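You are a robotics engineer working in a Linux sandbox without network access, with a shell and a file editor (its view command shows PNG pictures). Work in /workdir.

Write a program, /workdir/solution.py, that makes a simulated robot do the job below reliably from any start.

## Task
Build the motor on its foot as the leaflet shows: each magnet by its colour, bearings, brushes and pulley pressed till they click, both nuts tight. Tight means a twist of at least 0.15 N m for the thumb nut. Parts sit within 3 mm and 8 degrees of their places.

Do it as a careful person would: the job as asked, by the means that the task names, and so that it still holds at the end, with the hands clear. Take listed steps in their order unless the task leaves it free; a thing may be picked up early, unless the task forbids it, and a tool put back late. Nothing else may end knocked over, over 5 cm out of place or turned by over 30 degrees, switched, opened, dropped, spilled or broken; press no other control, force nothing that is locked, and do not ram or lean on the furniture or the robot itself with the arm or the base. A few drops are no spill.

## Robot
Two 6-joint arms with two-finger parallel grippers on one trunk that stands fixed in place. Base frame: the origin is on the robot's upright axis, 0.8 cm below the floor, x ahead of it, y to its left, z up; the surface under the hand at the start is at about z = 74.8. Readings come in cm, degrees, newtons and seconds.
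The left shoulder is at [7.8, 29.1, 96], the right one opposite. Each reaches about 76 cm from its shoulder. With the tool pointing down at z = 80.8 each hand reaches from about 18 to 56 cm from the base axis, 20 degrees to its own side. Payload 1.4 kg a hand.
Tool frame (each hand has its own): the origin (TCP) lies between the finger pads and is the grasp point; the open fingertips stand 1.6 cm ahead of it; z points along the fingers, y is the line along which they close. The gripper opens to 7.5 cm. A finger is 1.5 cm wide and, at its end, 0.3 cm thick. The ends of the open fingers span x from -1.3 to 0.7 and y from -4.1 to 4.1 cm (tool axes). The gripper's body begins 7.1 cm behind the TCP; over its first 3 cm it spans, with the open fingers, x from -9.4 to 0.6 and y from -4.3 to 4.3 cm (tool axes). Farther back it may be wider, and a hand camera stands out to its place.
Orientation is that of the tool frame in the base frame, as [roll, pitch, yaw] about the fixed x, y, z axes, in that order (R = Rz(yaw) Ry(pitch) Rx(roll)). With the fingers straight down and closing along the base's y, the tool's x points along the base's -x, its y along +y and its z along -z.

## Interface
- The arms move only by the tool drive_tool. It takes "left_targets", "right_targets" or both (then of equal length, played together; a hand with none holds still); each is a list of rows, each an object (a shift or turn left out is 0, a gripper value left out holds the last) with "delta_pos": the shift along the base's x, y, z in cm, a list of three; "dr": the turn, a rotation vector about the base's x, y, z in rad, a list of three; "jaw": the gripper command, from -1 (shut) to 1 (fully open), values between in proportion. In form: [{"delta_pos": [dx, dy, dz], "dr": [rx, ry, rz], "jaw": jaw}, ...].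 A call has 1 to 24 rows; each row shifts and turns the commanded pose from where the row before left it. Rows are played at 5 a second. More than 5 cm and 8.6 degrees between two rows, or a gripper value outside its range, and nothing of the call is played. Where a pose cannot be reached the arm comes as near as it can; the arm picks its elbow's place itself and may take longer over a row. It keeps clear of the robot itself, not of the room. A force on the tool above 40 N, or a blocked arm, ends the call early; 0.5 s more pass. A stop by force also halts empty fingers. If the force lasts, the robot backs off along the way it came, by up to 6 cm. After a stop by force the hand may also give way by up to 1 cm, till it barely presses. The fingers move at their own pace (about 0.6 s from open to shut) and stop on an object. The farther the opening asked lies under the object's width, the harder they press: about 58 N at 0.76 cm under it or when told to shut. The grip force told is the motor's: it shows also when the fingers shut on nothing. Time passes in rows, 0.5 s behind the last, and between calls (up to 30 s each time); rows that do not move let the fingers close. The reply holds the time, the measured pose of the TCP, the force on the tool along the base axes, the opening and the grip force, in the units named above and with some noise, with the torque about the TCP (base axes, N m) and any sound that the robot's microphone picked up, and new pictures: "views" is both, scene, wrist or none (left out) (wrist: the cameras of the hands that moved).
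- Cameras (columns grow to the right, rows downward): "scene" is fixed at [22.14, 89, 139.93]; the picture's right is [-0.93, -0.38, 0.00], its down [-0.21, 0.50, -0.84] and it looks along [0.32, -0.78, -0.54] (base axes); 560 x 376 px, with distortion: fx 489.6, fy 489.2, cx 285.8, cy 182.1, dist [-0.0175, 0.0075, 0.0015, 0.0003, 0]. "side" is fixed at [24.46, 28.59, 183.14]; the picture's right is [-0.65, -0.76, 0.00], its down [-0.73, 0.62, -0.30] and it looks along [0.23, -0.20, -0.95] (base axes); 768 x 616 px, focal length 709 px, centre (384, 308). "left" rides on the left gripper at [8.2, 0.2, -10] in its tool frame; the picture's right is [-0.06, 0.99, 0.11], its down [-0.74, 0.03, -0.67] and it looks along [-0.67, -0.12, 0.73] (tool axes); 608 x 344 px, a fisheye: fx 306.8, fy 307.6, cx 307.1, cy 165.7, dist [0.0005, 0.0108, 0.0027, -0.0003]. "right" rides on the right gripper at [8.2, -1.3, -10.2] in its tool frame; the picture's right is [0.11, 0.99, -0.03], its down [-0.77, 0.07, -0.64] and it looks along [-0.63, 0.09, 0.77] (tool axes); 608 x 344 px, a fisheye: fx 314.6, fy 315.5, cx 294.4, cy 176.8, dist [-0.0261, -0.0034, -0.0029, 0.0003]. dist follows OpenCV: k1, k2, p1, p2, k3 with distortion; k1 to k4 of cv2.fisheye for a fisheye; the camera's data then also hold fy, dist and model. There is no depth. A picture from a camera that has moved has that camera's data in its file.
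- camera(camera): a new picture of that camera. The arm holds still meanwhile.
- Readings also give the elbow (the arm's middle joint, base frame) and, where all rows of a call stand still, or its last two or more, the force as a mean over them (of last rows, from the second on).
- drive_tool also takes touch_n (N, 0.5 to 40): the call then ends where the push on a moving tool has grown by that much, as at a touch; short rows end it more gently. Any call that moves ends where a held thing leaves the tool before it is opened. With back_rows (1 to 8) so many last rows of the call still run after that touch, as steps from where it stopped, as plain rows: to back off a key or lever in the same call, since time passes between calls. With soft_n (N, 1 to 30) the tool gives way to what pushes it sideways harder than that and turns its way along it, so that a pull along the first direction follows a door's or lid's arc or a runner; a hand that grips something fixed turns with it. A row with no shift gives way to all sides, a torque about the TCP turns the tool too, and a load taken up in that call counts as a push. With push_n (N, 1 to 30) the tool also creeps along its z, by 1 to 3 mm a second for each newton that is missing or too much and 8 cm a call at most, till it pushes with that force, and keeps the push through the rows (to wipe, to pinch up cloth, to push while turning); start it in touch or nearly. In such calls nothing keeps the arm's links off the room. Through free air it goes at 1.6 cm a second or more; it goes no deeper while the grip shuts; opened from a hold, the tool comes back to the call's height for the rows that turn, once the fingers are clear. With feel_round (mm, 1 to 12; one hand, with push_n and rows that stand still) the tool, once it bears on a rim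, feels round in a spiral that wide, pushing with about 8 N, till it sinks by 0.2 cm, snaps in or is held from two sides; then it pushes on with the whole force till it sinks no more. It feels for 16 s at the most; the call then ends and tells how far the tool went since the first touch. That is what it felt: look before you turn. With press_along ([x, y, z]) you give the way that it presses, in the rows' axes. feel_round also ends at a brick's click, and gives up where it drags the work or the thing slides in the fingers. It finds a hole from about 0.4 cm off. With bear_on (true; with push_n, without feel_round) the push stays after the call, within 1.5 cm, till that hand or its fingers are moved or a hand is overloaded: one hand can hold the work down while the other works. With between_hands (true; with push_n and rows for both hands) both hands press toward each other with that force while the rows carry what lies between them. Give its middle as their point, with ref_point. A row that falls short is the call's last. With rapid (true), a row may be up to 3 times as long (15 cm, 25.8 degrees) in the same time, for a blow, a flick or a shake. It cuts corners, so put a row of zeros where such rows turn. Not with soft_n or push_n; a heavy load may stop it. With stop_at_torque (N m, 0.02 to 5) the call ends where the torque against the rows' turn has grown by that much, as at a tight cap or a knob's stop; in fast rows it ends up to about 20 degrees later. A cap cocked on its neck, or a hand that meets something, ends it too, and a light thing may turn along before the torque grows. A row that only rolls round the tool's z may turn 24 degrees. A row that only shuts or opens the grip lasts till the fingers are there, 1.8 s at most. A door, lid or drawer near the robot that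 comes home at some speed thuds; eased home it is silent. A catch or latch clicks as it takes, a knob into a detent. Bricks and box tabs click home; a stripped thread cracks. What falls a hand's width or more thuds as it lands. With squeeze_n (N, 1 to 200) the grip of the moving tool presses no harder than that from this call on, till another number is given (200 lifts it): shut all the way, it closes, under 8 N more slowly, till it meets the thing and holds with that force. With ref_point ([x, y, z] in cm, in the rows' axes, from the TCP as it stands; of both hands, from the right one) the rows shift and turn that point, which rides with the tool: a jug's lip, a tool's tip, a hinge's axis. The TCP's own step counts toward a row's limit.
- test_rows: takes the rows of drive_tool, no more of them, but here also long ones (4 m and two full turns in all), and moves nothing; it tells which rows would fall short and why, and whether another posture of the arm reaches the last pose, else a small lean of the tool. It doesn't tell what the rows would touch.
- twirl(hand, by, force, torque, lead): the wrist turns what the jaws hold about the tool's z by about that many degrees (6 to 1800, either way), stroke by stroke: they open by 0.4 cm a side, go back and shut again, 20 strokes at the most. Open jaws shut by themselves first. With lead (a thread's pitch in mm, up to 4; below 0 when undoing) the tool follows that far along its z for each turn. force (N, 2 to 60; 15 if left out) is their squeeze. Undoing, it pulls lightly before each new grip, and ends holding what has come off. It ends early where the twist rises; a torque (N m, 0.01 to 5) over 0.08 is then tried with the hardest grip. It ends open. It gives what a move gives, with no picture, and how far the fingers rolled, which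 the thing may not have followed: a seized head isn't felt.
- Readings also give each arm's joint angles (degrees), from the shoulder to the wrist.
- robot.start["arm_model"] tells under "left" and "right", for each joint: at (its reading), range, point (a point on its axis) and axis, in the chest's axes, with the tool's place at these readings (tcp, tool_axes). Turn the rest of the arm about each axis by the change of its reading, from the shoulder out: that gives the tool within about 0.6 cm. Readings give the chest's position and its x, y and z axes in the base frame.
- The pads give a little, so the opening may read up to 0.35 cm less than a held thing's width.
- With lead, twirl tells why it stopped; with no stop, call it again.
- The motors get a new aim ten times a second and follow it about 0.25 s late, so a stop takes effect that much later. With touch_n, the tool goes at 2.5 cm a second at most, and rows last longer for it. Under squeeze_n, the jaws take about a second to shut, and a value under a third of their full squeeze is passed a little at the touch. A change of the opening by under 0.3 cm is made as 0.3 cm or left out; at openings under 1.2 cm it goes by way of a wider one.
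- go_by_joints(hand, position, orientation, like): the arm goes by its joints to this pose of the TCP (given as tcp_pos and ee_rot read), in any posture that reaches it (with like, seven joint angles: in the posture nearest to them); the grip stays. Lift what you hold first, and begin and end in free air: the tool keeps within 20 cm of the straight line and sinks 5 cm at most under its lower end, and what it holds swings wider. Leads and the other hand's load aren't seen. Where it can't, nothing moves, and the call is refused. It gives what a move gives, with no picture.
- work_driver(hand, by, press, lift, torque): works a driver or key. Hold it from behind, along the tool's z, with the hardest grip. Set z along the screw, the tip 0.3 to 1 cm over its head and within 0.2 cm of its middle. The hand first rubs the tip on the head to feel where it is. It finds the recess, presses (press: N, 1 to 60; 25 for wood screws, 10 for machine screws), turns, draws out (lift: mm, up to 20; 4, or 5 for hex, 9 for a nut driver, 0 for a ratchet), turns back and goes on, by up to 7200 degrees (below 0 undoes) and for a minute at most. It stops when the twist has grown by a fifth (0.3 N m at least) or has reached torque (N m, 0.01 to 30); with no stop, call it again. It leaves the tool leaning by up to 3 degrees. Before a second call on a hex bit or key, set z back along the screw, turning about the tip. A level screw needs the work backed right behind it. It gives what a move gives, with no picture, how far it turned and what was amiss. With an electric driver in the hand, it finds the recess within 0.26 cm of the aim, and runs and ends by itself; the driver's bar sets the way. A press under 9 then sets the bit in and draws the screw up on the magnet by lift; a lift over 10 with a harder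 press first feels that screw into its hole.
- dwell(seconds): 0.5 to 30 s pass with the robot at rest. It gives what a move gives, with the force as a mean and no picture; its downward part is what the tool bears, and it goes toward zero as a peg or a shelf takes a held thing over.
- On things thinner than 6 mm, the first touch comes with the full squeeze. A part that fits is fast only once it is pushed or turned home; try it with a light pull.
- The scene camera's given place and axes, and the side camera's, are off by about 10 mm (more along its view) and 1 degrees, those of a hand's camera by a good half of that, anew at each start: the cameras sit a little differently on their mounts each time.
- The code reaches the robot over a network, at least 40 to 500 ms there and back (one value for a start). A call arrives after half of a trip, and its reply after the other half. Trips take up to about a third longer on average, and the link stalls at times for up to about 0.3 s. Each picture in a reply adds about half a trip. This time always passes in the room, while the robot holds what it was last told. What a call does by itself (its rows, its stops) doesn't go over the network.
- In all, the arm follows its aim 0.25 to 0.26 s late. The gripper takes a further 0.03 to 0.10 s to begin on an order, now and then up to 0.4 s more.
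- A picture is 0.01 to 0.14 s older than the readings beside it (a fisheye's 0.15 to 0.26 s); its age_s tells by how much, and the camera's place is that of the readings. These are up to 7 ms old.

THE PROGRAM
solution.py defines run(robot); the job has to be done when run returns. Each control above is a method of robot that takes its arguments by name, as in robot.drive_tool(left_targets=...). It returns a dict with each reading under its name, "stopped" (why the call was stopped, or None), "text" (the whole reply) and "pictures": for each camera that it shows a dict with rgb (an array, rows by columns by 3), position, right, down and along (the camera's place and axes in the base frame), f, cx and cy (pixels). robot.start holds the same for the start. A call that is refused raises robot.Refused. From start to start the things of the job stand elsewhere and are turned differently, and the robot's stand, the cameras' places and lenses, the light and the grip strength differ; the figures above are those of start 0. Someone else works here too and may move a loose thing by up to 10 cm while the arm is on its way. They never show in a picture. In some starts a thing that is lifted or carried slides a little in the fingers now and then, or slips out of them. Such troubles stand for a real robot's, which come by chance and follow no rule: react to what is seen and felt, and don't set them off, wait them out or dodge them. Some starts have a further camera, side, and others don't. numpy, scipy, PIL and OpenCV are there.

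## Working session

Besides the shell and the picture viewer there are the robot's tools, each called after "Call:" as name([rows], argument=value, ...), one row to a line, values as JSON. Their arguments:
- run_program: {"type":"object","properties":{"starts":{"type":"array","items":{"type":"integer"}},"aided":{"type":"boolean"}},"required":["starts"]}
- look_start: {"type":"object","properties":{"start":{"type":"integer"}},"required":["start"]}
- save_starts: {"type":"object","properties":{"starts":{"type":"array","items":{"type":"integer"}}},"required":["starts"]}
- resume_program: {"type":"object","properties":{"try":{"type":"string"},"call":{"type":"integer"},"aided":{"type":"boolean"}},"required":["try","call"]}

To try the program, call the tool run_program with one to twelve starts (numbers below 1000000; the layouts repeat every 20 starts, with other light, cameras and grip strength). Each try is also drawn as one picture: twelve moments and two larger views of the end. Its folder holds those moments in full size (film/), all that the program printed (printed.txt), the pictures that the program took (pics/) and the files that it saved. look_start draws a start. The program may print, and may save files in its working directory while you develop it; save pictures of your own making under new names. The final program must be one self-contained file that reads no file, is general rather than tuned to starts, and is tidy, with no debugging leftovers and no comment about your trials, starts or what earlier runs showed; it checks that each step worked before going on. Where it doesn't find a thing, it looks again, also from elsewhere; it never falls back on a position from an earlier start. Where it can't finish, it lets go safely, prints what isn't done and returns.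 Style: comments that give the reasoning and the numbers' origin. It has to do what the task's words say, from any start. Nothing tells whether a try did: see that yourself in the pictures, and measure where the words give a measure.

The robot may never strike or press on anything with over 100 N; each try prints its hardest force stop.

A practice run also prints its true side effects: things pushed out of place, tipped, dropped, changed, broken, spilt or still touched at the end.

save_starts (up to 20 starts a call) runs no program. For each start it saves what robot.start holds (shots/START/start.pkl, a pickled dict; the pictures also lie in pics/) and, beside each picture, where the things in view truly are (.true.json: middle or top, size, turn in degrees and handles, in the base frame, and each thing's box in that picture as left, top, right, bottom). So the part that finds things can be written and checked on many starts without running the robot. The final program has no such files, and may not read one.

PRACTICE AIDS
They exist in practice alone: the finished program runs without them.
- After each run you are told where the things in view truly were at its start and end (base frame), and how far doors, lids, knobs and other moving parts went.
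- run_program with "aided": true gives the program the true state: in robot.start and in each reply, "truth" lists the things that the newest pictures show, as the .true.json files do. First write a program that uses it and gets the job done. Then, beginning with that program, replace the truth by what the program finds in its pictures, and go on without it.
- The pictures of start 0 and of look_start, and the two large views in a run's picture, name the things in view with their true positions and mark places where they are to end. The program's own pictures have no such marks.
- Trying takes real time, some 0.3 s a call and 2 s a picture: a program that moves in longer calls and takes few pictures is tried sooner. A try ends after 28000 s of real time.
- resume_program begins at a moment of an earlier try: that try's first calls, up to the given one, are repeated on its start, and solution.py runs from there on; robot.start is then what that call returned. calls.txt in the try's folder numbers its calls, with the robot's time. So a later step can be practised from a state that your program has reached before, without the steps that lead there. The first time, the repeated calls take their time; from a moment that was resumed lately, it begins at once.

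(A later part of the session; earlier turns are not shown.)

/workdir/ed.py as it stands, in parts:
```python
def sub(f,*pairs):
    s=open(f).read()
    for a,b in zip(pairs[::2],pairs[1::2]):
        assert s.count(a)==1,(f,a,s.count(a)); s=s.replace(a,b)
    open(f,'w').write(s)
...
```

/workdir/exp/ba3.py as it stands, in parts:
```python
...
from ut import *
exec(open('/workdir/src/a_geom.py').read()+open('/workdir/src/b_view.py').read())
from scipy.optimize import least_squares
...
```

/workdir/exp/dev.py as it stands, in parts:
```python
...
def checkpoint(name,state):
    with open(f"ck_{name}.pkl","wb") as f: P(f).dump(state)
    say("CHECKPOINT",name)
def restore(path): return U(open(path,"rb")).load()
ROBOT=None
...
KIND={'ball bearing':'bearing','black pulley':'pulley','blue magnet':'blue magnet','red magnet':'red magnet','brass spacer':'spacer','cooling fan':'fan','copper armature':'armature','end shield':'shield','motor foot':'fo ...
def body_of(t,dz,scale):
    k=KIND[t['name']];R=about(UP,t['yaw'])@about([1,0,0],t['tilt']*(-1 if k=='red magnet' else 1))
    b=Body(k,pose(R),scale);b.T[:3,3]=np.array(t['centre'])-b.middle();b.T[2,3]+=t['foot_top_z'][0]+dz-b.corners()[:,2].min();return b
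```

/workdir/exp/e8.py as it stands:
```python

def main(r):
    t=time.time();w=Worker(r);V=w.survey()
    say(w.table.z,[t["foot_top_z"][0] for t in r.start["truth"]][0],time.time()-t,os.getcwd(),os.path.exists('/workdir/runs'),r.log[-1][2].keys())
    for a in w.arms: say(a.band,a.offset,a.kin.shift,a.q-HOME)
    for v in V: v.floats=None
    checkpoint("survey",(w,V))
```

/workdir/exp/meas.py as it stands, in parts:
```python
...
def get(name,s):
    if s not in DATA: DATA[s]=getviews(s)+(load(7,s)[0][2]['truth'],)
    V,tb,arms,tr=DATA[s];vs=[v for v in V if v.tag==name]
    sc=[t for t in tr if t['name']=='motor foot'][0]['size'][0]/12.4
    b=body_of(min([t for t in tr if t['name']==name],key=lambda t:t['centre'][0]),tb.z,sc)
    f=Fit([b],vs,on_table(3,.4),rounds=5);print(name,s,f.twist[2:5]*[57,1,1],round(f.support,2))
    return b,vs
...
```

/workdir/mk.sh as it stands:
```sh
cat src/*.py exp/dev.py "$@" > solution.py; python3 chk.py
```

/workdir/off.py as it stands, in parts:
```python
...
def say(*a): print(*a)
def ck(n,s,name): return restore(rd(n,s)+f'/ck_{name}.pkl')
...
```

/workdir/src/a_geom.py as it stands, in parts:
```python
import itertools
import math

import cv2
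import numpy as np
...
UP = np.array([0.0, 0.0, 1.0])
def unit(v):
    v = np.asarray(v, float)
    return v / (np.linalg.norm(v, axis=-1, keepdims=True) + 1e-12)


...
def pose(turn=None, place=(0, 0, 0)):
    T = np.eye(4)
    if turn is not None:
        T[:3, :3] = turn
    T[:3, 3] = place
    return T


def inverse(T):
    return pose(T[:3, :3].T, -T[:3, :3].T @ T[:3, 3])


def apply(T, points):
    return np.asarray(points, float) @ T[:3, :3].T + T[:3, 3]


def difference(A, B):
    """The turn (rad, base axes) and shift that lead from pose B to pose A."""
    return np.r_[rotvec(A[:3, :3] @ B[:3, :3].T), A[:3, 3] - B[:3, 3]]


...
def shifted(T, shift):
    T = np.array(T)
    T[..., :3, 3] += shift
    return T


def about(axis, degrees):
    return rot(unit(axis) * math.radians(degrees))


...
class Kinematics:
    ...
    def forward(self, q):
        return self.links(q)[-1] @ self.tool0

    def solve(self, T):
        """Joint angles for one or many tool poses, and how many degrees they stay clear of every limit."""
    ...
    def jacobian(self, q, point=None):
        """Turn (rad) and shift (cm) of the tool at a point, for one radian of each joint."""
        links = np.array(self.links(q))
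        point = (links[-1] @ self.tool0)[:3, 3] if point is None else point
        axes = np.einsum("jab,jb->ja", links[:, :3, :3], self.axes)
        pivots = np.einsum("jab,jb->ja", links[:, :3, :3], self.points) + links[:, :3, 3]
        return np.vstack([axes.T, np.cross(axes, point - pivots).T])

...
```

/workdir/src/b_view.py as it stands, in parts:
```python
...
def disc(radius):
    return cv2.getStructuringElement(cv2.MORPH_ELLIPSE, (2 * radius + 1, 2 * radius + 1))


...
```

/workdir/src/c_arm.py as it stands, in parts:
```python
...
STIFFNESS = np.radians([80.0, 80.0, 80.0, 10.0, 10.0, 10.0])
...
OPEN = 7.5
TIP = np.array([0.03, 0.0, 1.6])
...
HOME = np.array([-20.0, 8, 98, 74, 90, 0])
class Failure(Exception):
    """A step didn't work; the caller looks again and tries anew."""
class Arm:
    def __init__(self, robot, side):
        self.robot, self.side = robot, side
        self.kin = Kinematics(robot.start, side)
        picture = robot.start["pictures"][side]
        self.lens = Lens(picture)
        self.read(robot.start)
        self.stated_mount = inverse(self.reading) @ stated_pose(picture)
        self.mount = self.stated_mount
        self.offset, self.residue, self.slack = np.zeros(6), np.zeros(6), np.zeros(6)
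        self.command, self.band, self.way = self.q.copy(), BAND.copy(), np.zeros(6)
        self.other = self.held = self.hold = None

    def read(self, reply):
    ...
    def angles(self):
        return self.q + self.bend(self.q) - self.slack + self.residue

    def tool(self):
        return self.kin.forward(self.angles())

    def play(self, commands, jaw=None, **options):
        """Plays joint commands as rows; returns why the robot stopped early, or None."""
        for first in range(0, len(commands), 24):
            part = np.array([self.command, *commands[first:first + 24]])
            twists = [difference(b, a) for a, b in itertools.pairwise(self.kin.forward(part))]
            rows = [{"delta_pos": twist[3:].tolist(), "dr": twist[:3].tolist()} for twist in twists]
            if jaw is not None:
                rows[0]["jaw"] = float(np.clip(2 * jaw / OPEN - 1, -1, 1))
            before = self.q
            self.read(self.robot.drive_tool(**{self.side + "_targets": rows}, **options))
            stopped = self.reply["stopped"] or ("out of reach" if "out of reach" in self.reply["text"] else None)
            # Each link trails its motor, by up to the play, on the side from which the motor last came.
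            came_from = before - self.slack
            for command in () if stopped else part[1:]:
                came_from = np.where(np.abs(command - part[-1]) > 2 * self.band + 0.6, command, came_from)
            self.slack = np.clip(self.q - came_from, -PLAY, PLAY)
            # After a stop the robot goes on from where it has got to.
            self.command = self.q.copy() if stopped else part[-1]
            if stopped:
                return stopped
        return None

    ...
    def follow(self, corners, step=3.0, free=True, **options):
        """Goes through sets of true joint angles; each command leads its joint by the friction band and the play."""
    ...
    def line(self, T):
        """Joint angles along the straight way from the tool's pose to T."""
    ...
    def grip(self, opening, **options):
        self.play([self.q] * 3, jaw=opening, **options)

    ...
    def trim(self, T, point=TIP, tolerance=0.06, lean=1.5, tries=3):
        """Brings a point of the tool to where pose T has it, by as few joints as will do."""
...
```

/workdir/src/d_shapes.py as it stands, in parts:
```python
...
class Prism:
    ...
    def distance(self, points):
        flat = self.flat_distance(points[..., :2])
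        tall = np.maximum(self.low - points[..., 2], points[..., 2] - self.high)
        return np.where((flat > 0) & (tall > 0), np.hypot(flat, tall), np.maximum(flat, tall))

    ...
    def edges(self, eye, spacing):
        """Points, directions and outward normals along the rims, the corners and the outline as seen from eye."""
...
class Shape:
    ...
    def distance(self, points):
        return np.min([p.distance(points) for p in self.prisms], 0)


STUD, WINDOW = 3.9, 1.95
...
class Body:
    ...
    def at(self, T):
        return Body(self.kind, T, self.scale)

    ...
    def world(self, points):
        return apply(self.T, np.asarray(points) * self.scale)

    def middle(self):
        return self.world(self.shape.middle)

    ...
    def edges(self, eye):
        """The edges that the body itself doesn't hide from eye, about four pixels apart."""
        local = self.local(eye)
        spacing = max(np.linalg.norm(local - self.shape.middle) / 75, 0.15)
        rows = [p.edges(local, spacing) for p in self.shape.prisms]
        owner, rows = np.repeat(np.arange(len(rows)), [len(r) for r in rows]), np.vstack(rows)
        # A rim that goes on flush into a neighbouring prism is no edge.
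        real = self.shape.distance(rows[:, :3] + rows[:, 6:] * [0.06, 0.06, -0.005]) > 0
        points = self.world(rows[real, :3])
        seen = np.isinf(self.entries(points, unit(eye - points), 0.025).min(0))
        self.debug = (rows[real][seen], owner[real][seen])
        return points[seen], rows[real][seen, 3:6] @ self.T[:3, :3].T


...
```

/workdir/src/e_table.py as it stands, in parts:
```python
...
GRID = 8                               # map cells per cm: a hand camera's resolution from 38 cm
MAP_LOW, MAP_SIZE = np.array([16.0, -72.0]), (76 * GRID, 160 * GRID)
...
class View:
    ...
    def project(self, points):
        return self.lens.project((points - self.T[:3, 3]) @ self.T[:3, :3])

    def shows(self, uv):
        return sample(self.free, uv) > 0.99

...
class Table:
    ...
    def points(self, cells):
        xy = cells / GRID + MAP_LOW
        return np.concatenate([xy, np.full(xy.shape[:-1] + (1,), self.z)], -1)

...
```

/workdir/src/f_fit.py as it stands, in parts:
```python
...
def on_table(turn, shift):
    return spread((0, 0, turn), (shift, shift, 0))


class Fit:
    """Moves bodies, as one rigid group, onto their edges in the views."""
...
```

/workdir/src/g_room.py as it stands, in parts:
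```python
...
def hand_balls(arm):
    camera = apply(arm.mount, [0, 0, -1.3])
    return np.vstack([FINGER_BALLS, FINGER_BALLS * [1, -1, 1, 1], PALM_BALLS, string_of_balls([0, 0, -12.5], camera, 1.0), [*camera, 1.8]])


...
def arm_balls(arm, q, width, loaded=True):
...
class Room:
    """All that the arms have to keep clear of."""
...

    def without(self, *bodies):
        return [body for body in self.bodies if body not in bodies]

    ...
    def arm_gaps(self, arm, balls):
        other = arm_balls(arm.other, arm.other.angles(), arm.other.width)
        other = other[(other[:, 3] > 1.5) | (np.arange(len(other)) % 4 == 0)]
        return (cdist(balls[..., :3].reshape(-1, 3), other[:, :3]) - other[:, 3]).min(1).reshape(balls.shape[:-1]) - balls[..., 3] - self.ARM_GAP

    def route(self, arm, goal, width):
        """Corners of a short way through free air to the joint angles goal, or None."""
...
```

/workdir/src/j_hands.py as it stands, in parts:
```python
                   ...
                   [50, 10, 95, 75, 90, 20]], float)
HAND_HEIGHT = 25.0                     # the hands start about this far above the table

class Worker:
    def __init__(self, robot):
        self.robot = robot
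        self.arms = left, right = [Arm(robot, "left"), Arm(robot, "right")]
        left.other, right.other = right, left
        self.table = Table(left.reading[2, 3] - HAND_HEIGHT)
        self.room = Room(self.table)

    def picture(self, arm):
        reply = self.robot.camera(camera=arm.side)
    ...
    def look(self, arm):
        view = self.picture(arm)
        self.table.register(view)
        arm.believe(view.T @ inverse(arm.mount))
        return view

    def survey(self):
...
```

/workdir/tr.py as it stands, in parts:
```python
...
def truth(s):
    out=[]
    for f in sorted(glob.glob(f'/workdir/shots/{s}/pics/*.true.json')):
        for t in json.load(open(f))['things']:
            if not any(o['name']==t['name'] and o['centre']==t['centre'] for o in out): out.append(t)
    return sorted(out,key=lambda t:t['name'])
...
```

```bash
cd /workdir && export OMP_NUM_THREADS=1; python3 - <<'EOF'
from ed import *
sub('src/c_arm.py','''    def play(self, commands, jaw=None, **options):
        """Plays joint commands as rows; returns why the robot stopped early, or None."""
''','''    def strain(self, q, force):
        """How far the commands must lie beyond the joints for the hand to exert a force at its push point."""
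        return self.kin.jacobian(q, apply(self.kin.forward(q), self.push_point))[3:].T @ force / 100 / STIFFNESS

    def play(self, commands, jaw=None, push=None, **options):
        """Plays joint commands as rows, while the hand's force goes over to push. Returns why it stopped early, or None."""
        push = self.push if push is None else np.array(push, float)
''','''            twists = [difference(b, a) for a, b in itertools.pairwise(self.kin.forward(part))]
''','''            strains = [self.strain(q, force) for q, force in zip(part, np.linspace(self.push, push, len(part)))]
            twists = [difference(b, a) for a, b in itertools.pairwise(self.kin.forward(part + strains))]
''','''            self.command = self.q.copy() if stopped else part[-1]
''','''            self.command, self.push = (self.q.copy(), 0 * push) if stopped else (part[-1], push)
''','''        self.other = self.held = self.hold = None
''','''        self.push, self.push_point = np.zeros(3), TIP
        self.other = self.held = self.hold = None
''')
sub('src/d_shapes.py','''        self.debug = (rows[real][seen], owner[real][seen])
''','','''        rows = [p.edges(local, spacing) for p in self.shape.prisms]
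        owner, rows = np.repeat(np.arange(len(rows)), [len(r) for r in rows]), np.vstack(rows)
''','''        rows = np.vstack([p.edges(local, spacing) for p in self.shape.prisms])
''')
open('src/h_grasp.py','w').write('''

# ---------------------------------------------------------------- choosing grasps

ANY = np.arange(0, 360, 3)
# Two opposite lines, along a part's z, that the pads can press: the point midway between them, the directions (degrees)
# in which the fingers may close, the width, and between which heights the fingertips may end.
Pinch = namedtuple("Pinch", "middle turns width low high")
MAGNET_PINCHES = [Pinch((0, 1.35), [0, 180], 4.32, 2.6, 3.6), Pinch((0, 2.2), [90, 270], 0.7, 3.1, 3.4)]
PINCHES = {
    "foot": [Pinch((x, 0), ANY, 0.48, 5.0, 6.0) for x in (STUD, -STUD)],
    "bearing": [Pinch((0, 0), ANY, 2.38, 0.3, 0.3)],
    "red magnet": MAGNET_PINCHES,
    "blue magnet": MAGNET_PINCHES,
    "armature": [Pinch((0, 0), ANY, 0.78, 7.0, 8.5)],
    "spacer": [Pinch((0, 0), ANY, 1.58, 0.2, 0.2)],
    "can": [Pinch((0, 0), ANY, 5.78, 3.8, 4.5)],
    "shield": [Pinch((0, 0), np.r_[75:106:5, 255:286:5], 5.8, 0.2, 0.2)],
    "brush": [Pinch((0, 0), [0, 180], 1.18, 2.0, 2.3), Pinch((0, 0), [90, 270], 0.8, 2.0, 2.3)],
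    "nut": [Pinch((0, 0), ANY, 2.16, 0.4, 0.4)],
    "fan": [Pinch((0, 0), np.r_[0:360:45], 5.0, 0.6, 0.6)],
    "pulley": [Pinch((0, 0), ANY, 2.4, 0.1, 0.1)],
}
Grasp = namedtuple("Grasp", "cost arm body hold width opening rise")
TIP_GAP = 0.12                         # fingertips stay this far above what a part lies on


def upright(body):
    return abs(body.T[2, 2]) > 0.7


def lean(T):
    """Degrees by which a tool is tilted about its closing line; above 0 the camera's side is the lower one."""
    return np.degrees(np.arctan2(-T[..., 2, 0], -T[..., 2, 2]))


def trial_grasps(body, floor, rng, count):
    """Tool poses that pinch the body with a level closing line, and the widths between the pads."""
    poses, widths, axis = [], [], body.T[:3, 2]
    for pinch in PINCHES[body.kind]:
        turns = np.radians(pinch.turns)
        closing = np.c_[np.cos(turns), np.sin(turns), 0 * turns] @ body.T[:3, :3].T
        closing = closing[np.abs(closing[:, 2]) < 0.2]
        if not len(closing):
            continue
        y = closing[rng.integers(len(closing), size=count)]
        level = unit(np.cross(UP, y))
        tilt = np.radians(rng.uniform(-50, 65, (count, 1)))
        z = np.cos(tilt) * np.cross(level, y) - np.sin(tilt) * level
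        R = np.stack([np.cross(y, z), y, z], -1)
        heights = rng.uniform(pinch.low, pinch.high, count)
        if axis[2] < -0.7:
            heights = body.shape.box[1, 2] - heights
        deepest = body.world(np.c_[np.tile(pinch.middle, (count, 1)), heights])
        if not upright(body):
            deepest[:, 2] = np.maximum(deepest[:, 2] - 1.0, floor + TIP_GAP)
        # A tilted finger reaches deepest with a corner.
        corner = np.clip(tilt / math.radians(30), -1, 1)
        origin = deepest - (R @ (TIP + corner * [0.6, 0, 0])[..., None])[..., 0]
        origin[:, 2:] += 0.6 * (1 - np.abs(corner)) * np.abs(np.sin(tilt))
        T = np.tile(np.eye(4), (count, 1, 1))
        T[:, :3, :3], T[:, :3, 3] = R, origin
        poses.append(T)
        widths.append(np.full(count, pinch.width * body.scale))
    return (np.vstack(poses), np.concatenate(widths)) if poses else (np.zeros((0, 4, 4)), np.zeros(0))


def rate(room, arm, poses, openings, rise, skip=(), extra=()):
    """How cramped tool poses are, and the way up from them by rise cm: 0 in free air, infinite if impossible."""
    costs, openings = np.full(len(poses), np.inf), np.broadcast_to(openings, len(poses))
    q, margins = arm.kin.solve([shifted(poses, np.multiply.outer(rise * share, UP)) for share in (0, 0.3, 0.6, 1)])
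    left = np.flatnonzero(margins.min(0) > 5)
    costs[left] = 8 / margins.min(0)[left]
    hand = hand_balls(arm)
    for stage in q:
        if not len(left):
            break
        balls = arm_balls(arm, stage[left], openings[left], loaded=False)
        # The camera steers the fingertips; farther back the hand's doubtful tilt, some 2 degrees, needs room.
        need = np.full(balls.shape[1], 1.5)
        need[:len(hand)] = 0.05 * np.linalg.norm((hand[:, :3] - TIP)[:, ::2], axis=1)
        gaps = np.min([room.gaps(balls, skip)] + [body.distance(balls[..., :3]) - balls[..., 3] for body in extra], 0)
        spare = gaps - need
        costs[left] += np.where(spare.min(1) < 0, np.inf, np.sqrt(np.exp(-np.abs(spare) / (0.15 + need)).sum(1)) / 4)
        left = left[np.isfinite(costs[left])]
    return costs


def grasps(room, arm, body, rng, count=500):
    """The ways in which an arm can take a body from where it lies, the easiest first."""
    corners = body.corners()
    poses, widths = trial_grasps(body, corners[:, 2].min(), rng, 8 * count)
    reached = np.flatnonzero(arm.kin.solve(poses)[1] > 5)
    reached = rng.permutation(reached)[:count]
    poses, widths = poses[reached], widths[reached]
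    spare = np.minimum(rng.choice([0.6, 1.0, 1.8, 1.8], len(poses)), OPEN - widths)
    rises = np.minimum(corners[:, 2].max() - (poses @ np.r_[TIP, 1])[:, 2], 3.5) + 2.0
    costs = rate(room, arm, poses, widths + spare, rises) + 0.8 / spare
    return [Grasp(costs[i], arm, body, inverse(poses[i]) @ body.T, widths[i], widths[i] + spare[i], rises[i])
            for i in np.argsort(costs) if np.isfinite(costs[i])]


def placings(room, grasp, goals, rise):
    """The cost of setting the grasped body down in each of the goal poses."""
    return rate(room, grasp.arm, goals @ inverse(grasp.hold), min(grasp.width + 0.6, OPEN), rise, (grasp.body,))
''')
sub('src/a_geom.py','import math\n','import math\nfrom collections import namedtuple\n')
open('src/j_hands.py','a').write('''
    def go(self, arm, goal, jaw=None):
        """Moves through free air to a tool pose or to joint angles; the other arm makes way if it has to."""
        q = arm.kin.solve(goal)[0] if np.ndim(goal) == 2 else goal
        width = arm.width if jaw is None else jaw
        free = self.room.arm_gaps(arm, arm_balls(arm, q, width)).min() > 0
        corners = self.room.route(arm, q, width) if free else None
        if corners is None and q is not HOME and np.abs(arm.other.angles() - HOME).max() > 5:
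            self.go(arm.other, HOME)
            corners = self.room.route(arm, q, width)
        if corners is None:
            raise Failure(f"the {arm.side} arm finds no free way")
        if np.abs(q - arm.q).max() > 20:
            arm.residue = np.zeros(6)
        stopped = arm.follow(corners, 1.5 if arm.push.any() else 3.0, jaw=jaw)
        if stopped:
            raise Failure(f"the {arm.side} arm was stopped: {stopped}")

    def slide(self, arm, shift, step=1.0, **options):
        return arm.follow(arm.line(shifted(arm.tool(), shift)), step, **options)

    def choose(self, body, goals, rise, arms=None, liking=lambda T: 0):
        """The best grasp with which the body can be set down in one of the goal poses, or None."""
        best = None
        for arm in arms or self.arms:
            found = grasps(self.room, arm, body, self.rng)
            if not found:
                continue
            which = self.rng.integers(len(found), size=3000)
            poses = goals[self.rng.integers(len(goals), size=3000)] @ np.array([inverse(g.hold) for g in found])[which]
            costs = np.array([g.cost for g in found])[which] + liking(poses) + np.where(arm.kin.solve(poses)[1] > 5, 0, np.inf)
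            first = np.argsort(costs)[:600]
            openings = np.minimum(np.array([g.width for g in found])[which[first]] + 0.6, OPEN)
            costs = costs[first] + rate(self.room, arm, poses[first], openings, rise, (body,))
            if costs.min() < (best.cost if best else np.inf):
                best = found[which[first[costs.argmin()]]]._replace(cost=costs.min())
        return best

    def pick(self, grasp):
        arm, body = grasp.arm, grasp.body
        others = self.room.without(body)
        self.go(arm, shifted(body.T @ inverse(grasp.hold), grasp.rise * UP), grasp.opening)
        views = [self.look(arm)]
        fit = Fit([body], views, on_table(4, 0.3), others)
        say("pick", body.kind, arm.side, "lean %.0f open %.1f cost %.1f" % (lean(arm.tool()), grasp.opening, grasp.cost), fit.twist[2:5], "sup %.2f" % fit.support, views[0].patches)
        if fit.support < 0.2:
            raise Failure(f"the {body.kind} isn't where it was")
        T = body.T @ inverse(grasp.hold)
        arm.follow(arm.line(shifted(T, (grasp.rise - 1.3) * UP)), 1.0)
        arm.follow(arm.line(shifted(T, 0.15 * UP)), 0.7)
        views.append(self.look(arm))
        fit = Fit([body], views[1:], on_table(1, 0.1), others)
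        T = body.T @ inverse(grasp.hold)
        e0 = apply(T, TIP) - apply(arm.tool(), TIP)
        e1 = arm.trim(T, tolerance=0.12, lean=2.5)
        arm.grip(0)
        view = self.look(arm)
        fit2 = Fit([body], [view], on_table(3, 0.2), others)
        arm.held, arm.hold = body, inverse(arm.tool()) @ body.T
        say("  refit", fit.twist[2:5], "err", e0, e1, "width", arm.width, "%.2f" % grasp.width, "moved", fit2.twist[2:5], "sup %.2f" % fit2.support, "hold err", difference(arm.hold, grasp.hold) * [57, 57, 57, 1, 1, 1])
        if abs(arm.width + 0.15 - grasp.width) > 0.35:
            self.let_go(arm, grasp.opening, grasp.rise)
            raise Failure(f"the fingers missed the {body.kind}")
        weight = WEIGHTS.get(body.kind, 0.0) * body.scale ** 3
        arm.push_point = apply(arm.hold, [0, 0, 1.0])
        if weight:
            arm.play([arm.q] * 6, push=weight * UP)
        self.slide(arm, grasp.rise * UP)
        say("  lifted", difference(arm.tool(), shifted(T, grasp.rise * UP)) * [57, 57, 57, 1, 1, 1], arm.force)

    def let_go(self, arm, opening, rise):
        if arm.push.any():
            arm.play([arm.q] * 6, push=np.zeros(3))
        arm.held.T = arm.tool() @ arm.hold
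        arm.grip(min(opening, OPEN))
        arm.held = arm.hold = None
        self.slide(arm, rise * UP)

    def best_goal(self, grasp, goals, rise, liking=lambda T: 0):
        costs = placings(self.room, grasp._replace(hold=grasp.arm.hold), shifted(goals, 0.15 * UP), rise)
        costs = costs + liking(goals @ inverse(grasp.arm.hold))
        if not np.isfinite(costs.min()):
            raise Failure(f"the {grasp.body.kind} can't be set down as it is held")
        return goals[costs.argmin()]

    def set_down(self, grasp, goal):
        arm, body = grasp.arm, grasp.body
        T = goal @ inverse(arm.hold)
        self.go(arm, shifted(T, 3 * UP))
        self.look(arm)
        say("set down", difference(arm.tool(), shifted(T, 3 * UP)) * [57, 57, 57, 1, 1, 1])
        arm.follow(arm.line(shifted(T, 0.8 * UP)), 1.0)
        arm.follow(arm.line(shifted(T, -0.2 * UP)), 0.4, free=False)
        say("  down", difference(arm.tool(), T) * [57, 57, 57, 1, 1, 1])
        self.let_go(arm, grasp.opening, grasp.rise)
        fit = Fit([body], [self.look(arm)], on_table(4, 0.4), self.room.without(body)) if setattr(body, "T", goal) is None else 0
        say("  rests", fit.twist[2:5], "sup %.2f" % fit.support)
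''')
sub('src/j_hands.py','''        self.room = Room(self.table)
''','''        self.room = Room(self.table)
        self.rng = np.random.default_rng(0)
''','HAND_HEIGHT = 25.0','WEIGHTS = {"foot": 11.9}\nHAND_HEIGHT = 25.0')
open('exp/aid.py','w').write('''
def populate(w,V,truth):
    f=[t for t in truth if t['name']=='motor foot'][0];w.scale=sc=f['size'][0]/12.4;dz=w.table.z-f['foot_top_z'][0]
    w.room.bodies=[body_of(t,dz,sc) for t in truth if t['name'] in KIND and t['centre'][1]<69]
    for b in w.room.bodies:
        vs=sorted([v for v in V if v.shows(v.project(b.middle()[None]))[0]],key=lambda v:np.linalg.norm(v.T[:3,3]-b.middle()))[:3]
        Fit([b],vs,on_table(2,.3),w.room.without(b))
    w.room.map_unknown()
def alltruth(r):
    out=[]
    for _,_,o in r.log:
        for t in o.get('truth') or []:
            if not any(u['name']==t['name'] and np.linalg.norm(np.subtract(u['centre'],t['centre']))<.5 for u in out): out.append(t)
    return out
def part(w,kind,i=0): return [b for b in w.room.bodies if b.kind==kind][i]
def tr(*names): return [(t['name'][-8:],t['centre'],t['yaw'],t['tilt'],t['foot_top_z']) for t in ROBOT.truth if any(n in t['name'] for n in names)]
def resume(r,run,name):
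    import glob
    s=os.getcwd().split('_start')[1].split('_')[0]
    return restore(glob.glob(f'/workdir/runs/{run:03d}_start{s}')[0]+f'/ck_{name}.pkl')
''')
sub('src/g_room.py','''    def without(self''','''    def map_unknown(self):
        """Where no picture shows bare table and no known body hides it, something unknown may stand."""
        unseen = self.table.weight == 0
        cells = self.table.points(np.stack(np.meshgrid(*map(np.arange, MAP_SIZE)), -1))
        for body in self.bodies:
            unseen &= body.distance(cells + 0.5 * UP) > 1.5
        unseen &= (cells[..., 0] > 40) | (np.abs(cells[..., 1]) > 58)
        unseen = cv2.morphologyEx(unseen.astype(np.uint8), cv2.MORPH_OPEN, disc(2 * GRID))
        self.open = (cv2.distanceTransform(1 - unseen, cv2.DIST_L2, 5) - cv2.distanceTransform(unseen, cv2.DIST_L2, 5)) / GRID + 0.5

    def without(self''')
open('exp/e9.py','w').write('''
def main(r):
    w=Worker(r);V=w.survey();populate(w,V,alltruth(r))
    for v in V: v.floats=None
    checkpoint("survey",(w,V))
    move_foot(w)
    checkpoint("foot",w)
def foot_goals(w):
    foot=part(w,'foot');G=[]
    for x in range(33,44):
        for y in range(-12,13,2):
            az=math.degrees(math.atan2(y+30,x-6))
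            T=pose(about(UP,az),[x,y,w.table.z])
            gap=min(foot.at(T).distance(b.corners()).min() for b in w.room.without(foot))
            G.append((np.hypot(x-37,y)/4+(3/gap if gap>1.5 else 99),T))
    T=min(G,key=lambda g:g[0])[1]
    return np.array([T@pose(about(UP,a+d)) for a in (0,180) for d in (-10,0,10)])
def move_foot(w):
    foot=part(w,'foot');goals=foot_goals(w)
    g=w.choose(foot,goals,5.0,liking=lambda T:(lean(T)/30)**2)
    w.pick(g);w.look(g.arm);say(tr('foot'))
    w.set_down(g,w.best_goal(g,goals,5.0));say(tr('foot'),foot.T[:3,3])
''')
EOF
sh mk.sh exp/aid.py exp/e9.py; python3 - <<'EOF'
exec(open('off.py').read());exec(open('exp/aid.py').read()+open('exp/e9.py').read())
w,V=ck(12,0,'survey');w.rng=np.random.default_rng(0)
from tr import truth
t=time.time();populate(w,V,truth(0));print(time.time()-t)
goals=foot_goals(w);print(goals[0][:3,3],time.time()-t)
g=w.choose(part(w,'foot'),goals,5.0,liking=lambda T:(lean(T)/30)**2);T=g.body.T@inverse(g.hold);print(g.cost,g.arm.side,lean(T),g.arm.kin.solve(T),time.time()-t)
print(w.room.route(g.arm,g.arm.kin.solve(shifted(T,g.rise*UP))[0],2),time.time()-t)
for b in w.room.bodies:
    if b.kind=='block':continue
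    for a in w.arms:
        t=time.time();G=grasps(w.room,a,b,w.rng);L=[lean(b.T@inverse(g.hold)) for g in G]
        if G:print(b.kind,a.side,len(G),'%.1f lean %.0f (%.0f..%.0f) %.2fs'%(G[0].cost,L[0],min(L),max(L),time.time()-t))
EOF
```

```text
2.9841959476470947
[33.   -8.   74.69] 3.1629445552825928
2.7085877311336173 left 29.702670481078826 (array([22.84, 54.48, 64.01, 31.97, 93.23,  5.68]), np.float64(24.410375031838427)) 3.774587631225586
[array([22.84, 51.79, 56.65, 42.02, 93.23,  5.68])] 3.784038543701172
bearing left 140 2.1 lean 42 (-28..49) 0.10s
bearing right 255 1.2 lean 12 (-25..47) 0.14s
bearing left 51 1.5 lean 44 (38..49) 0.04s
bearing right 345 0.8 lean 25 (-29..47) 0.13s
pulley left 253 1.3 lean 29 (-28..48) 0.10s
pulley right 139 1.3 lean 37 (23..46) 0.08s
spacer left 46 1.6 lean 43 (35..48) 0.05s
spacer right 298 0.9 lean 32 (-28..46) 0.15s
fan left 20 2.0 lean 50 (47..50) 0.04s
armature left 395 1.1 lean 52 (-50..65) 0.14s
armature right 436 1.0 lean 38 (-49..65) 0.16s
shield left 309 1.1 lean 21 (-20..48) 0.14s
shield right 239 1.4 lean -5 (-28..36) 0.11s
foot left 344 1.2 lean 55 (-48..65) 0.20s
foot right 313 1.2 lean 57 (-50..65) 0.19s
red magnet left 338 0.8 lean 16 (-46..60) 0.12s
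red magnet right 352 1.5 lean 40 (28..59) 0.12s
can left 424 1.0 lean 48 (-50..65) 0.12s
nut left 1 2.6 lean 49 (49..49) 0.02s
nut right 367 0.8 lean 29 (-29..47) 0.13s
nut left 132 1.1 lean 38 (30..49) 0.06s
nut right 354 0.9 lean 24 (-28..47) 0.13s
brush right 283 1.1 lean 35 (16..43) 0.10s
```

Call:
run_program(starts=[0,7,12,18], aided=true)

```text
start 0: the program ran to its end; ended at 160 s after 68 calls; force stops 0; side effects: the hand isn't clear of mo foot; picture: runs/013_start0/film.png
truly, at the start (base frame, cm): motor foot middle [56.0, 5.6, 79.5], turned -121.0 degrees; copper armature middle [43.8, -2.1, 80.2], turned 1.0 degrees; brass spacer middle [51.8, -12.3, 75.2], turned -32.0 degrees; steel motor can middle [57.6, 37.4, 77.9], turned -99.0 degrees; end shield middle [34.4, 6.6, 75.5], turned -11.0 degrees; cooling fan middle [68.2, 47.6, 75.8], turned 114.0 degrees; ball bearing middle [47.2, -9.5, 75.2], turned -47.0 degrees; red magnet middle [37.0, 17.5, 77.0], turned -90.0 degrees; blue magnet middle [66.6, 17.4, 75.6], turned 10.0 degrees; ball bearing middle [47.1, -19.1, 75.2], turned -102.0 degrees; yellow carbon brush middle [67.9, -7.0, 75.2], turned 21.0 degrees; yellow carbon brush middle [59.2, -24.3, 75.2], turned 62.0 degrees; thumb nut middle [52.2, -20.5, 75.5], turned -167.0 degrees; thumb nut middle [41.8, -18.5, 75.5], turned 65.0 degrees; black pulley middle [30.8, 21.4, 75.5], turned -92.0 degrees; parts block middle [59.7, -11.5, 76.0], turned -87.0 degrees
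truly, at the end (base frame, cm): motor foot middle [32.4, -8.2, 80.6], turned -150.0 degrees; copper armature middle [37.5, -3.4, 77.0], turned -109.0 degrees; brass spacer middle [51.8, -12.3, 75.2], turned -32.0 degrees; steel motor can middle [57.6, 37.4, 77.9], turned -99.0 degrees; end shield middle [34.4, 6.6, 75.5], turned -11.0 degrees; cooling fan middle [68.2, 47.6, 75.8], turned 114.0 degrees; ball bearing middle [47.2, -9.5, 75.2], turned -47.0 degrees; red magnet middle [37.0, 17.5, 77.0], turned -90.0 degrees; blue magnet middle [66.6, 17.4, 75.6], turned 10.0 degrees; ball bearing middle [47.1, -19.1, 75.2], turned -102.0 degrees; yellow carbon brush middle [67.9, -7.0, 75.2], turned 21.0 degrees; yellow carbon brush middle [59.2, -24.3, 75.2], turned 62.0 degrees; thumb nut middle [52.2, -20.5, 75.5], turned -167.0 degrees; thumb nut middle [41.8, -18.5, 75.5], turned 65.0 degrees; black pulley middle [30.8, 21.4, 75.5], turned -92.0 degrees; parts block middle [59.7, -11.5, 76.0], turned -87.0 degrees

start 7: the program ran to its end; ended at 146 s after 70 calls; force stops 0; side effects: the hand isn't clear of mo foot; picture: runs/013_start7/film.png
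truly, at the start (base frame, cm): motor foot middle [55.1, 3.9, 79.8], turned -88.0 degrees; copper armature middle [41.6, -9.2, 80.5], turned -23.0 degrees; brass spacer middle [62.2, -31.8, 75.2], turned 116.0 degrees; steel motor can middle [65.8, 26.6, 78.0], turned 66.0 degrees; end shield middle [50.9, 36.0, 75.4], turned -89.0 degrees; cooling fan middle [42.5, 18.1, 75.8], turned 3.0 degrees; ball bearing middle [30.3, -7.2, 75.2], turned 132.0 degrees; red magnet middle [37.4, 8.5, 75.6], turned 113.0 degrees; blue magnet middle [43.6, -28.3, 75.6], turned -110.0 degrees; ball bearing middle [37.2, -22.1, 75.2], turned -65.0 degrees; yellow carbon brush middle [56.8, -7.3, 75.2], turned -147.0 degrees; yellow carbon brush middle [58.0, -24.4, 77.1], turned 85.0 degrees; thumb nut middle [55.3, 18.6, 75.4], turned -46.0 degrees; thumb nut middle [46.8, -10.8, 75.4], turned -88.0 degrees; black pulley middle [42.8, 30.7, 75.5], turned 118.0 degrees; parts block middle [58.5, -19.2, 76.0], turned -95.0 degrees
truly, at the end (base frame, cm): motor foot middle [37.2, 0.0, 80.1], turned -137.0 degrees; copper armature middle [41.6, -9.2, 80.5], turned -23.0 degrees; brass spacer middle [62.2, -31.8, 75.2], turned 116.0 degrees; steel motor can middle [65.8, 26.6, 78.0], turned 66.0 degrees; end shield middle [50.9, 36.0, 75.4], turned -89.0 degrees; cooling fan middle [42.5, 18.1, 75.8], turned 3.0 degrees; ball bearing middle [30.3, -7.2, 75.2], turned 132.0 degrees; red magnet middle [37.7, 7.8, 76.2], turned 114.0 degrees; blue magnet middle [43.6, -28.3, 75.6], turned -110.0 degrees; ball bearing middle [37.2, -22.1, 75.2], turned -65.0 degrees; yellow carbon brush middle [56.8, -7.3, 75.2], turned -147.0 degrees; yellow carbon brush middle [58.0, -24.4,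 77.1], turned 85.0 degrees; thumb nut middle [55.3, 18.6, 75.4], turned -46.0 degrees; thumb nut middle [46.8, -10.8, 75.4], turned -88.0 degrees; black pulley middle [42.8, 30.7, 75.5], turned 118.0 degrees; parts block middle [58.5, -19.2, 76.0], turned -95.0 degrees

start 12: the program ran to its end; ended at 174 s after 68 calls; force stops 0; side effects: the hand isn't clear of mo foot; picture: runs/013_start12/film.png
truly, at the start (base frame, cm): motor foot middle [62.0, 12.2, 78.1], turned -15.0 degrees; copper armature middle [48.2, -7.1, 78.7], turned -7.0 degrees; brass spacer middle [33.2, 22.8, 74.0], turned -59.0 degrees; steel motor can middle [51.3, 36.7, 76.5], turned -94.0 degrees; end shield middle [42.6, 24.3, 74.3], turned -167.0 degrees; cooling fan middle [50.7, 2.4, 74.6], turned 53.0 degrees; ball bearing middle [54.3, -17.4, 74.0], turned 156.0 degrees; red magnet middle [57.0, 0.6, 74.4], turned -17.0 degrees; blue magnet middle [68.2, 30.1, 74.4], turned 62.0 degrees; ball bearing middle [48.4, -22.0, 74.0], turned -19.0 degrees; yellow carbon brush middle [63.0, -8.0, 74.6], turned 72.0 degrees; yellow carbon brush middle [65.0, -16.8, 75.7], turned 100.0 degrees; thumb nut middle [44.6, 14.2, 74.3], turned -162.0 degrees; thumb nut middle [37.3, 37.2, 74.3], turned -146.0 degrees; black pulley middle [39.7, -12.2, 74.3], turned -104.0 degrees; parts block middle [64.0, -12.3, 74.8], turned -77.0 degrees
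truly, at the end (base frame, cm): motor foot middle [38.0, 1.2, 78.1], turned -117.0 degrees; copper armature middle [48.2, -7.1, 78.7], turned -7.0 degrees; brass spacer middle [33.2, 22.8, 74.0], turned -59.0 degrees; steel motor can middle [51.3, 36.7, 76.5], turned -94.0 degrees; end shield middle [42.6, 24.3, 74.3], turned -167.0 degrees; cooling fan middle [50.7, 2.4, 74.6], turned 53.0 degrees; ball bearing middle [54.3, -17.4, 74.0], turned 156.0 degrees; red magnet middle [57.0, 0.6, 74.4], turned -17.0 degrees; blue magnet middle [68.2, 30.1, 74.4], turned 62.0 degrees; ball bearing middle [48.4, -22.0, 74.0], turned -19.0 degrees; yellow carbon brush middle [63.0, -8.0, 74.6], turned 72.0 degrees; yellow carbon brush middle [65.0, -16.8, 75.7], turned 100.0 degrees; thumb nut middle [44.6, 14.2, 74.3], turned -162.0 degrees; thumb nut middle [37.3, 37.2, 74.3], turned -146.0 degrees; black pulley middle [39.7, -12.2, 74.3], turned -104.0 degrees; parts block middle [64.0, -12.3, 74.8], turned -77.0 degrees

start 18: the program ran to its end; ended at 151 s after 66 calls; force stops 0; side effects: the hand isn't clear of mo foot; picture: runs/013_start18/film.png
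truly, at the start (base frame, cm): motor foot middle [52.9, 26.3, 79.4], turned 16.0 degrees; copper armature middle [38.0, 4.5, 80.1], turned 159.0 degrees; brass spacer middle [48.9, -1.1, 74.7], turned -6.0 degrees; steel motor can middle [35.1, 29.3, 77.6], turned 137.0 degrees; end shield middle [37.0, 16.8, 75.0], turned -102.0 degrees; cooling fan middle [44.9, 68.3, 75.3], turned 19.0 degrees; ball bearing middle [44.0, 9.0, 74.7], turned 158.0 degrees; red magnet middle [54.1, -15.4, 75.1], turned 76.0 degrees; blue magnet middle [42.7, 48.5, 75.1], turned 96.0 degrees; ball bearing middle [44.0, 21.7, 74.7], turned 112.0 degrees; yellow carbon brush middle [60.9, 14.2, 74.7], turned 10.0 degrees; yellow carbon brush middle [62.8, 10.7, 74.7], turned -58.0 degrees; thumb nut middle [55.9, 35.7, 75.0], turned 119.0 degrees; thumb nut middle [54.1, -2.2, 75.0], turned -25.0 degrees; black pulley middle [46.1, 40.7, 75.0], turned -4.0 degrees; parts block middle [55.3, 10.7, 75.6], turned -76.0 degrees
truly, at the end (base frame, cm): motor foot middle [38.5, -6.7, 79.4], turned 39.0 degrees; copper armature middle [38.0, 4.5, 80.1], turned 159.0 degrees; brass spacer middle [48.9, -1.1, 74.7], turned -6.0 degrees; steel motor can middle [35.1, 29.3, 77.6], turned 137.0 degrees; end shield middle [37.0, 16.8, 75.0], turned -102.0 degrees; cooling fan middle [44.9, 68.3, 75.3], turned 19.0 degrees; ball bearing middle [44.0, 9.0, 74.7], turned 158.0 degrees; red magnet middle [54.1, -15.4, 75.1], turned 76.0 degrees; blue magnet middle [42.7, 48.5, 75.1], turned 96.0 degrees; ball bearing middle [44.0, 21.7, 74.7], turned 112.0 degrees; yellow carbon brush middle [60.9, 14.2, 74.7], turned 10.0 degrees; yellow carbon brush middle [62.8, 10.7, 74.7], turned -58.0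 degrees; thumb nut middle [55.9, 35.7, 75.0], turned 119.0 degrees; thumb nut middle [54.1, -2.2, 75.0], turned -25.0 degrees; black pulley middle [46.1, 40.7, 75.0], turned -4.0 degrees; parts block middle [55.3, 10.7, 75.6], turned -76.0 degrees
```

```bash
cd /workdir && tail -n 20 runs/013*/say.txt
```

```text
==> runs/013_start0/say.txt <==
#43 t88 CHECKPOINT survey
#45 t118 pick foot left lean 28 open 2.3 cost 2.7 [0.   0.04 0.02] sup 0.34 54
#56 t131   refit [ 0.   -0.01 -0.07] err [-0.13 -0.07 -0.34] [-0.01 -0.02  0.04] width 0.42 0.47 moved [-0.    0.06  0.08] sup 0.31 hold err [-0.53  0.74  0.11  0.14  0.19 -0.11]
#58 t136   lifted [-1.94 -2.85  0.07  1.22 -0.53  0.23] [  0.8  -0.6 -13. ]
#59 t136 [('tor foot', [57.0, 5.2, 84.5], -120.0, 2, [79.7, 89.4])]
#62 t146 set down [-0.16 -0.97 -1.43 -0.27 -0.59  0.74]
#64 t153   down [-3.22 -2.6   0.04  0.92 -1.56  1.18]
#68 t159   rests [-0.13  0.67 -0.79] sup 0.15
#68 t159 [('tor foot', [32.4, -8.2, 80.6], -150.0, 12, [74.7, 86.4])] [33.67 -8.79 74.72]
#68 t159 CHECKPOINT foot

==> runs/013_start12/say.txt <==
#43 t95 CHECKPOINT survey
#45 t126 pick foot left lean 29 open 2.2 cost 2.7 [-0.01  0.03  0.04] sup 0.42 50
#55 t140   refit [ 0.    0.01 -0.01] err [-0.11 -0.03 -0.3 ] [ 0.05 -0.04  0.14] width 0.4 0.45 moved [ 0.    0.07 -0.  ] sup 0.34 hold err [-0.02  0.18  0.51 -0.17 -0.03 -0.06]
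#57 t145   lifted [-0.9  -1.96  0.67  0.76 -0.3  -0.45] [  2.7   0.1 -11.2]
#58 t145 [('tor foot', [62.6, 12.4, 82.2], -6.0, 8, [76.9, 87.5])]
#62 t161 set down [ 0.97 -1.88 -0.   -0.78 -0.16 -0.3 ]
#64 t167   down [-0.84  0.18  0.05  0.11 -0.07  1.11]
#68 t174   rests [0.14 1.06 0.99] sup 0.39
#68 t174 [('tor foot', [38.0, 1.2, 78.1], -117.0, 0, [73.6, 82.5])] [38.06  0.99 73.52]
#68 t174 CHECKPOINT foot

==> runs/013_start18/say.txt <==
#43 t84 CHECKPOINT survey
#45 t113 pick foot left lean 20 open 2.3 cost 2.1 [-0.02 -0.03 -0.  ] sup 0.44 64
#54 t125   refit [ 0.01  0.01 -0.03] err [ 0.1   0.05 -0.1 ] [ 0.05 -0.    0.02] width 0.46 0.51 moved [-0.   -0.    0.01] sup 0.33 hold err [ 0.06 -0.11  0.33 -0.05  0.01 -0.  ]
#56 t130   lifted [-0.32 -3.08  0.19  1.28 -0.12  0.44] [ -0.9   1.  -16.9]
#57 t130 [('tor foot', [53.7, 26.9, 85.0], 28.0, 3, [79.7, 90.3])]
#60 t140 set down [-1.63  1.07 -0.24 -1.08 -0.43  0.65]
#62 t145   down [-0.58 -1.    0.08  0.43 -0.53  0.48]
#66 t151   rests [ 0.17 -0.34  0.68] sup 0.20
#66 t151 [('tor foot', [38.5, -6.7, 79.4], 39.0, 0, [74.3, 84.4])] [38.66 -7.32 74.04]
#66 t151 CHECKPOINT foot

==> runs/013_start7/say.txt <==
#43 t79 CHECKPOINT survey
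#45 t108 pick foot left lean 30 open 2.3 cost 2.7 [-0.01  0.02 -0.03] sup 0.43 56
#58 t121   refit [-0.01  0.04 -0.01] err [-0.1   0.18 -0.42] [-0.1  -0.   -0.07] width 0.46 0.51 moved [ 0.01  0.05 -0.1 ] sup 0.35 hold err [ 0.04  0.89 -0.73  0.19 -0.18 -0.02]
#60 t126   lifted [-0.91 -2.81  0.04  0.97 -0.49  0.32] [  1.8  -0.7 -14.4]
#61 t126 [('tor foot', [55.6, 3.6, 85.2], -89.0, 1, [80.0, 90.4])]
#64 t136 set down [ 0.52 -0.71 -1.05 -0.53 -0.39  0.78]
#66 t141   down [-0.96 -0.86  0.04  0.42 -0.31  0.73]
#70 t146   rests [-0.03  0.63 -0.01] sup 0.31
#70 t146 [('tor foot', [37.2, 0.0, 80.1], -137.0, 4, [74.7, 85.5])] [37.63 -0.01 74.58]
#70 t146 CHECKPOINT foot
```

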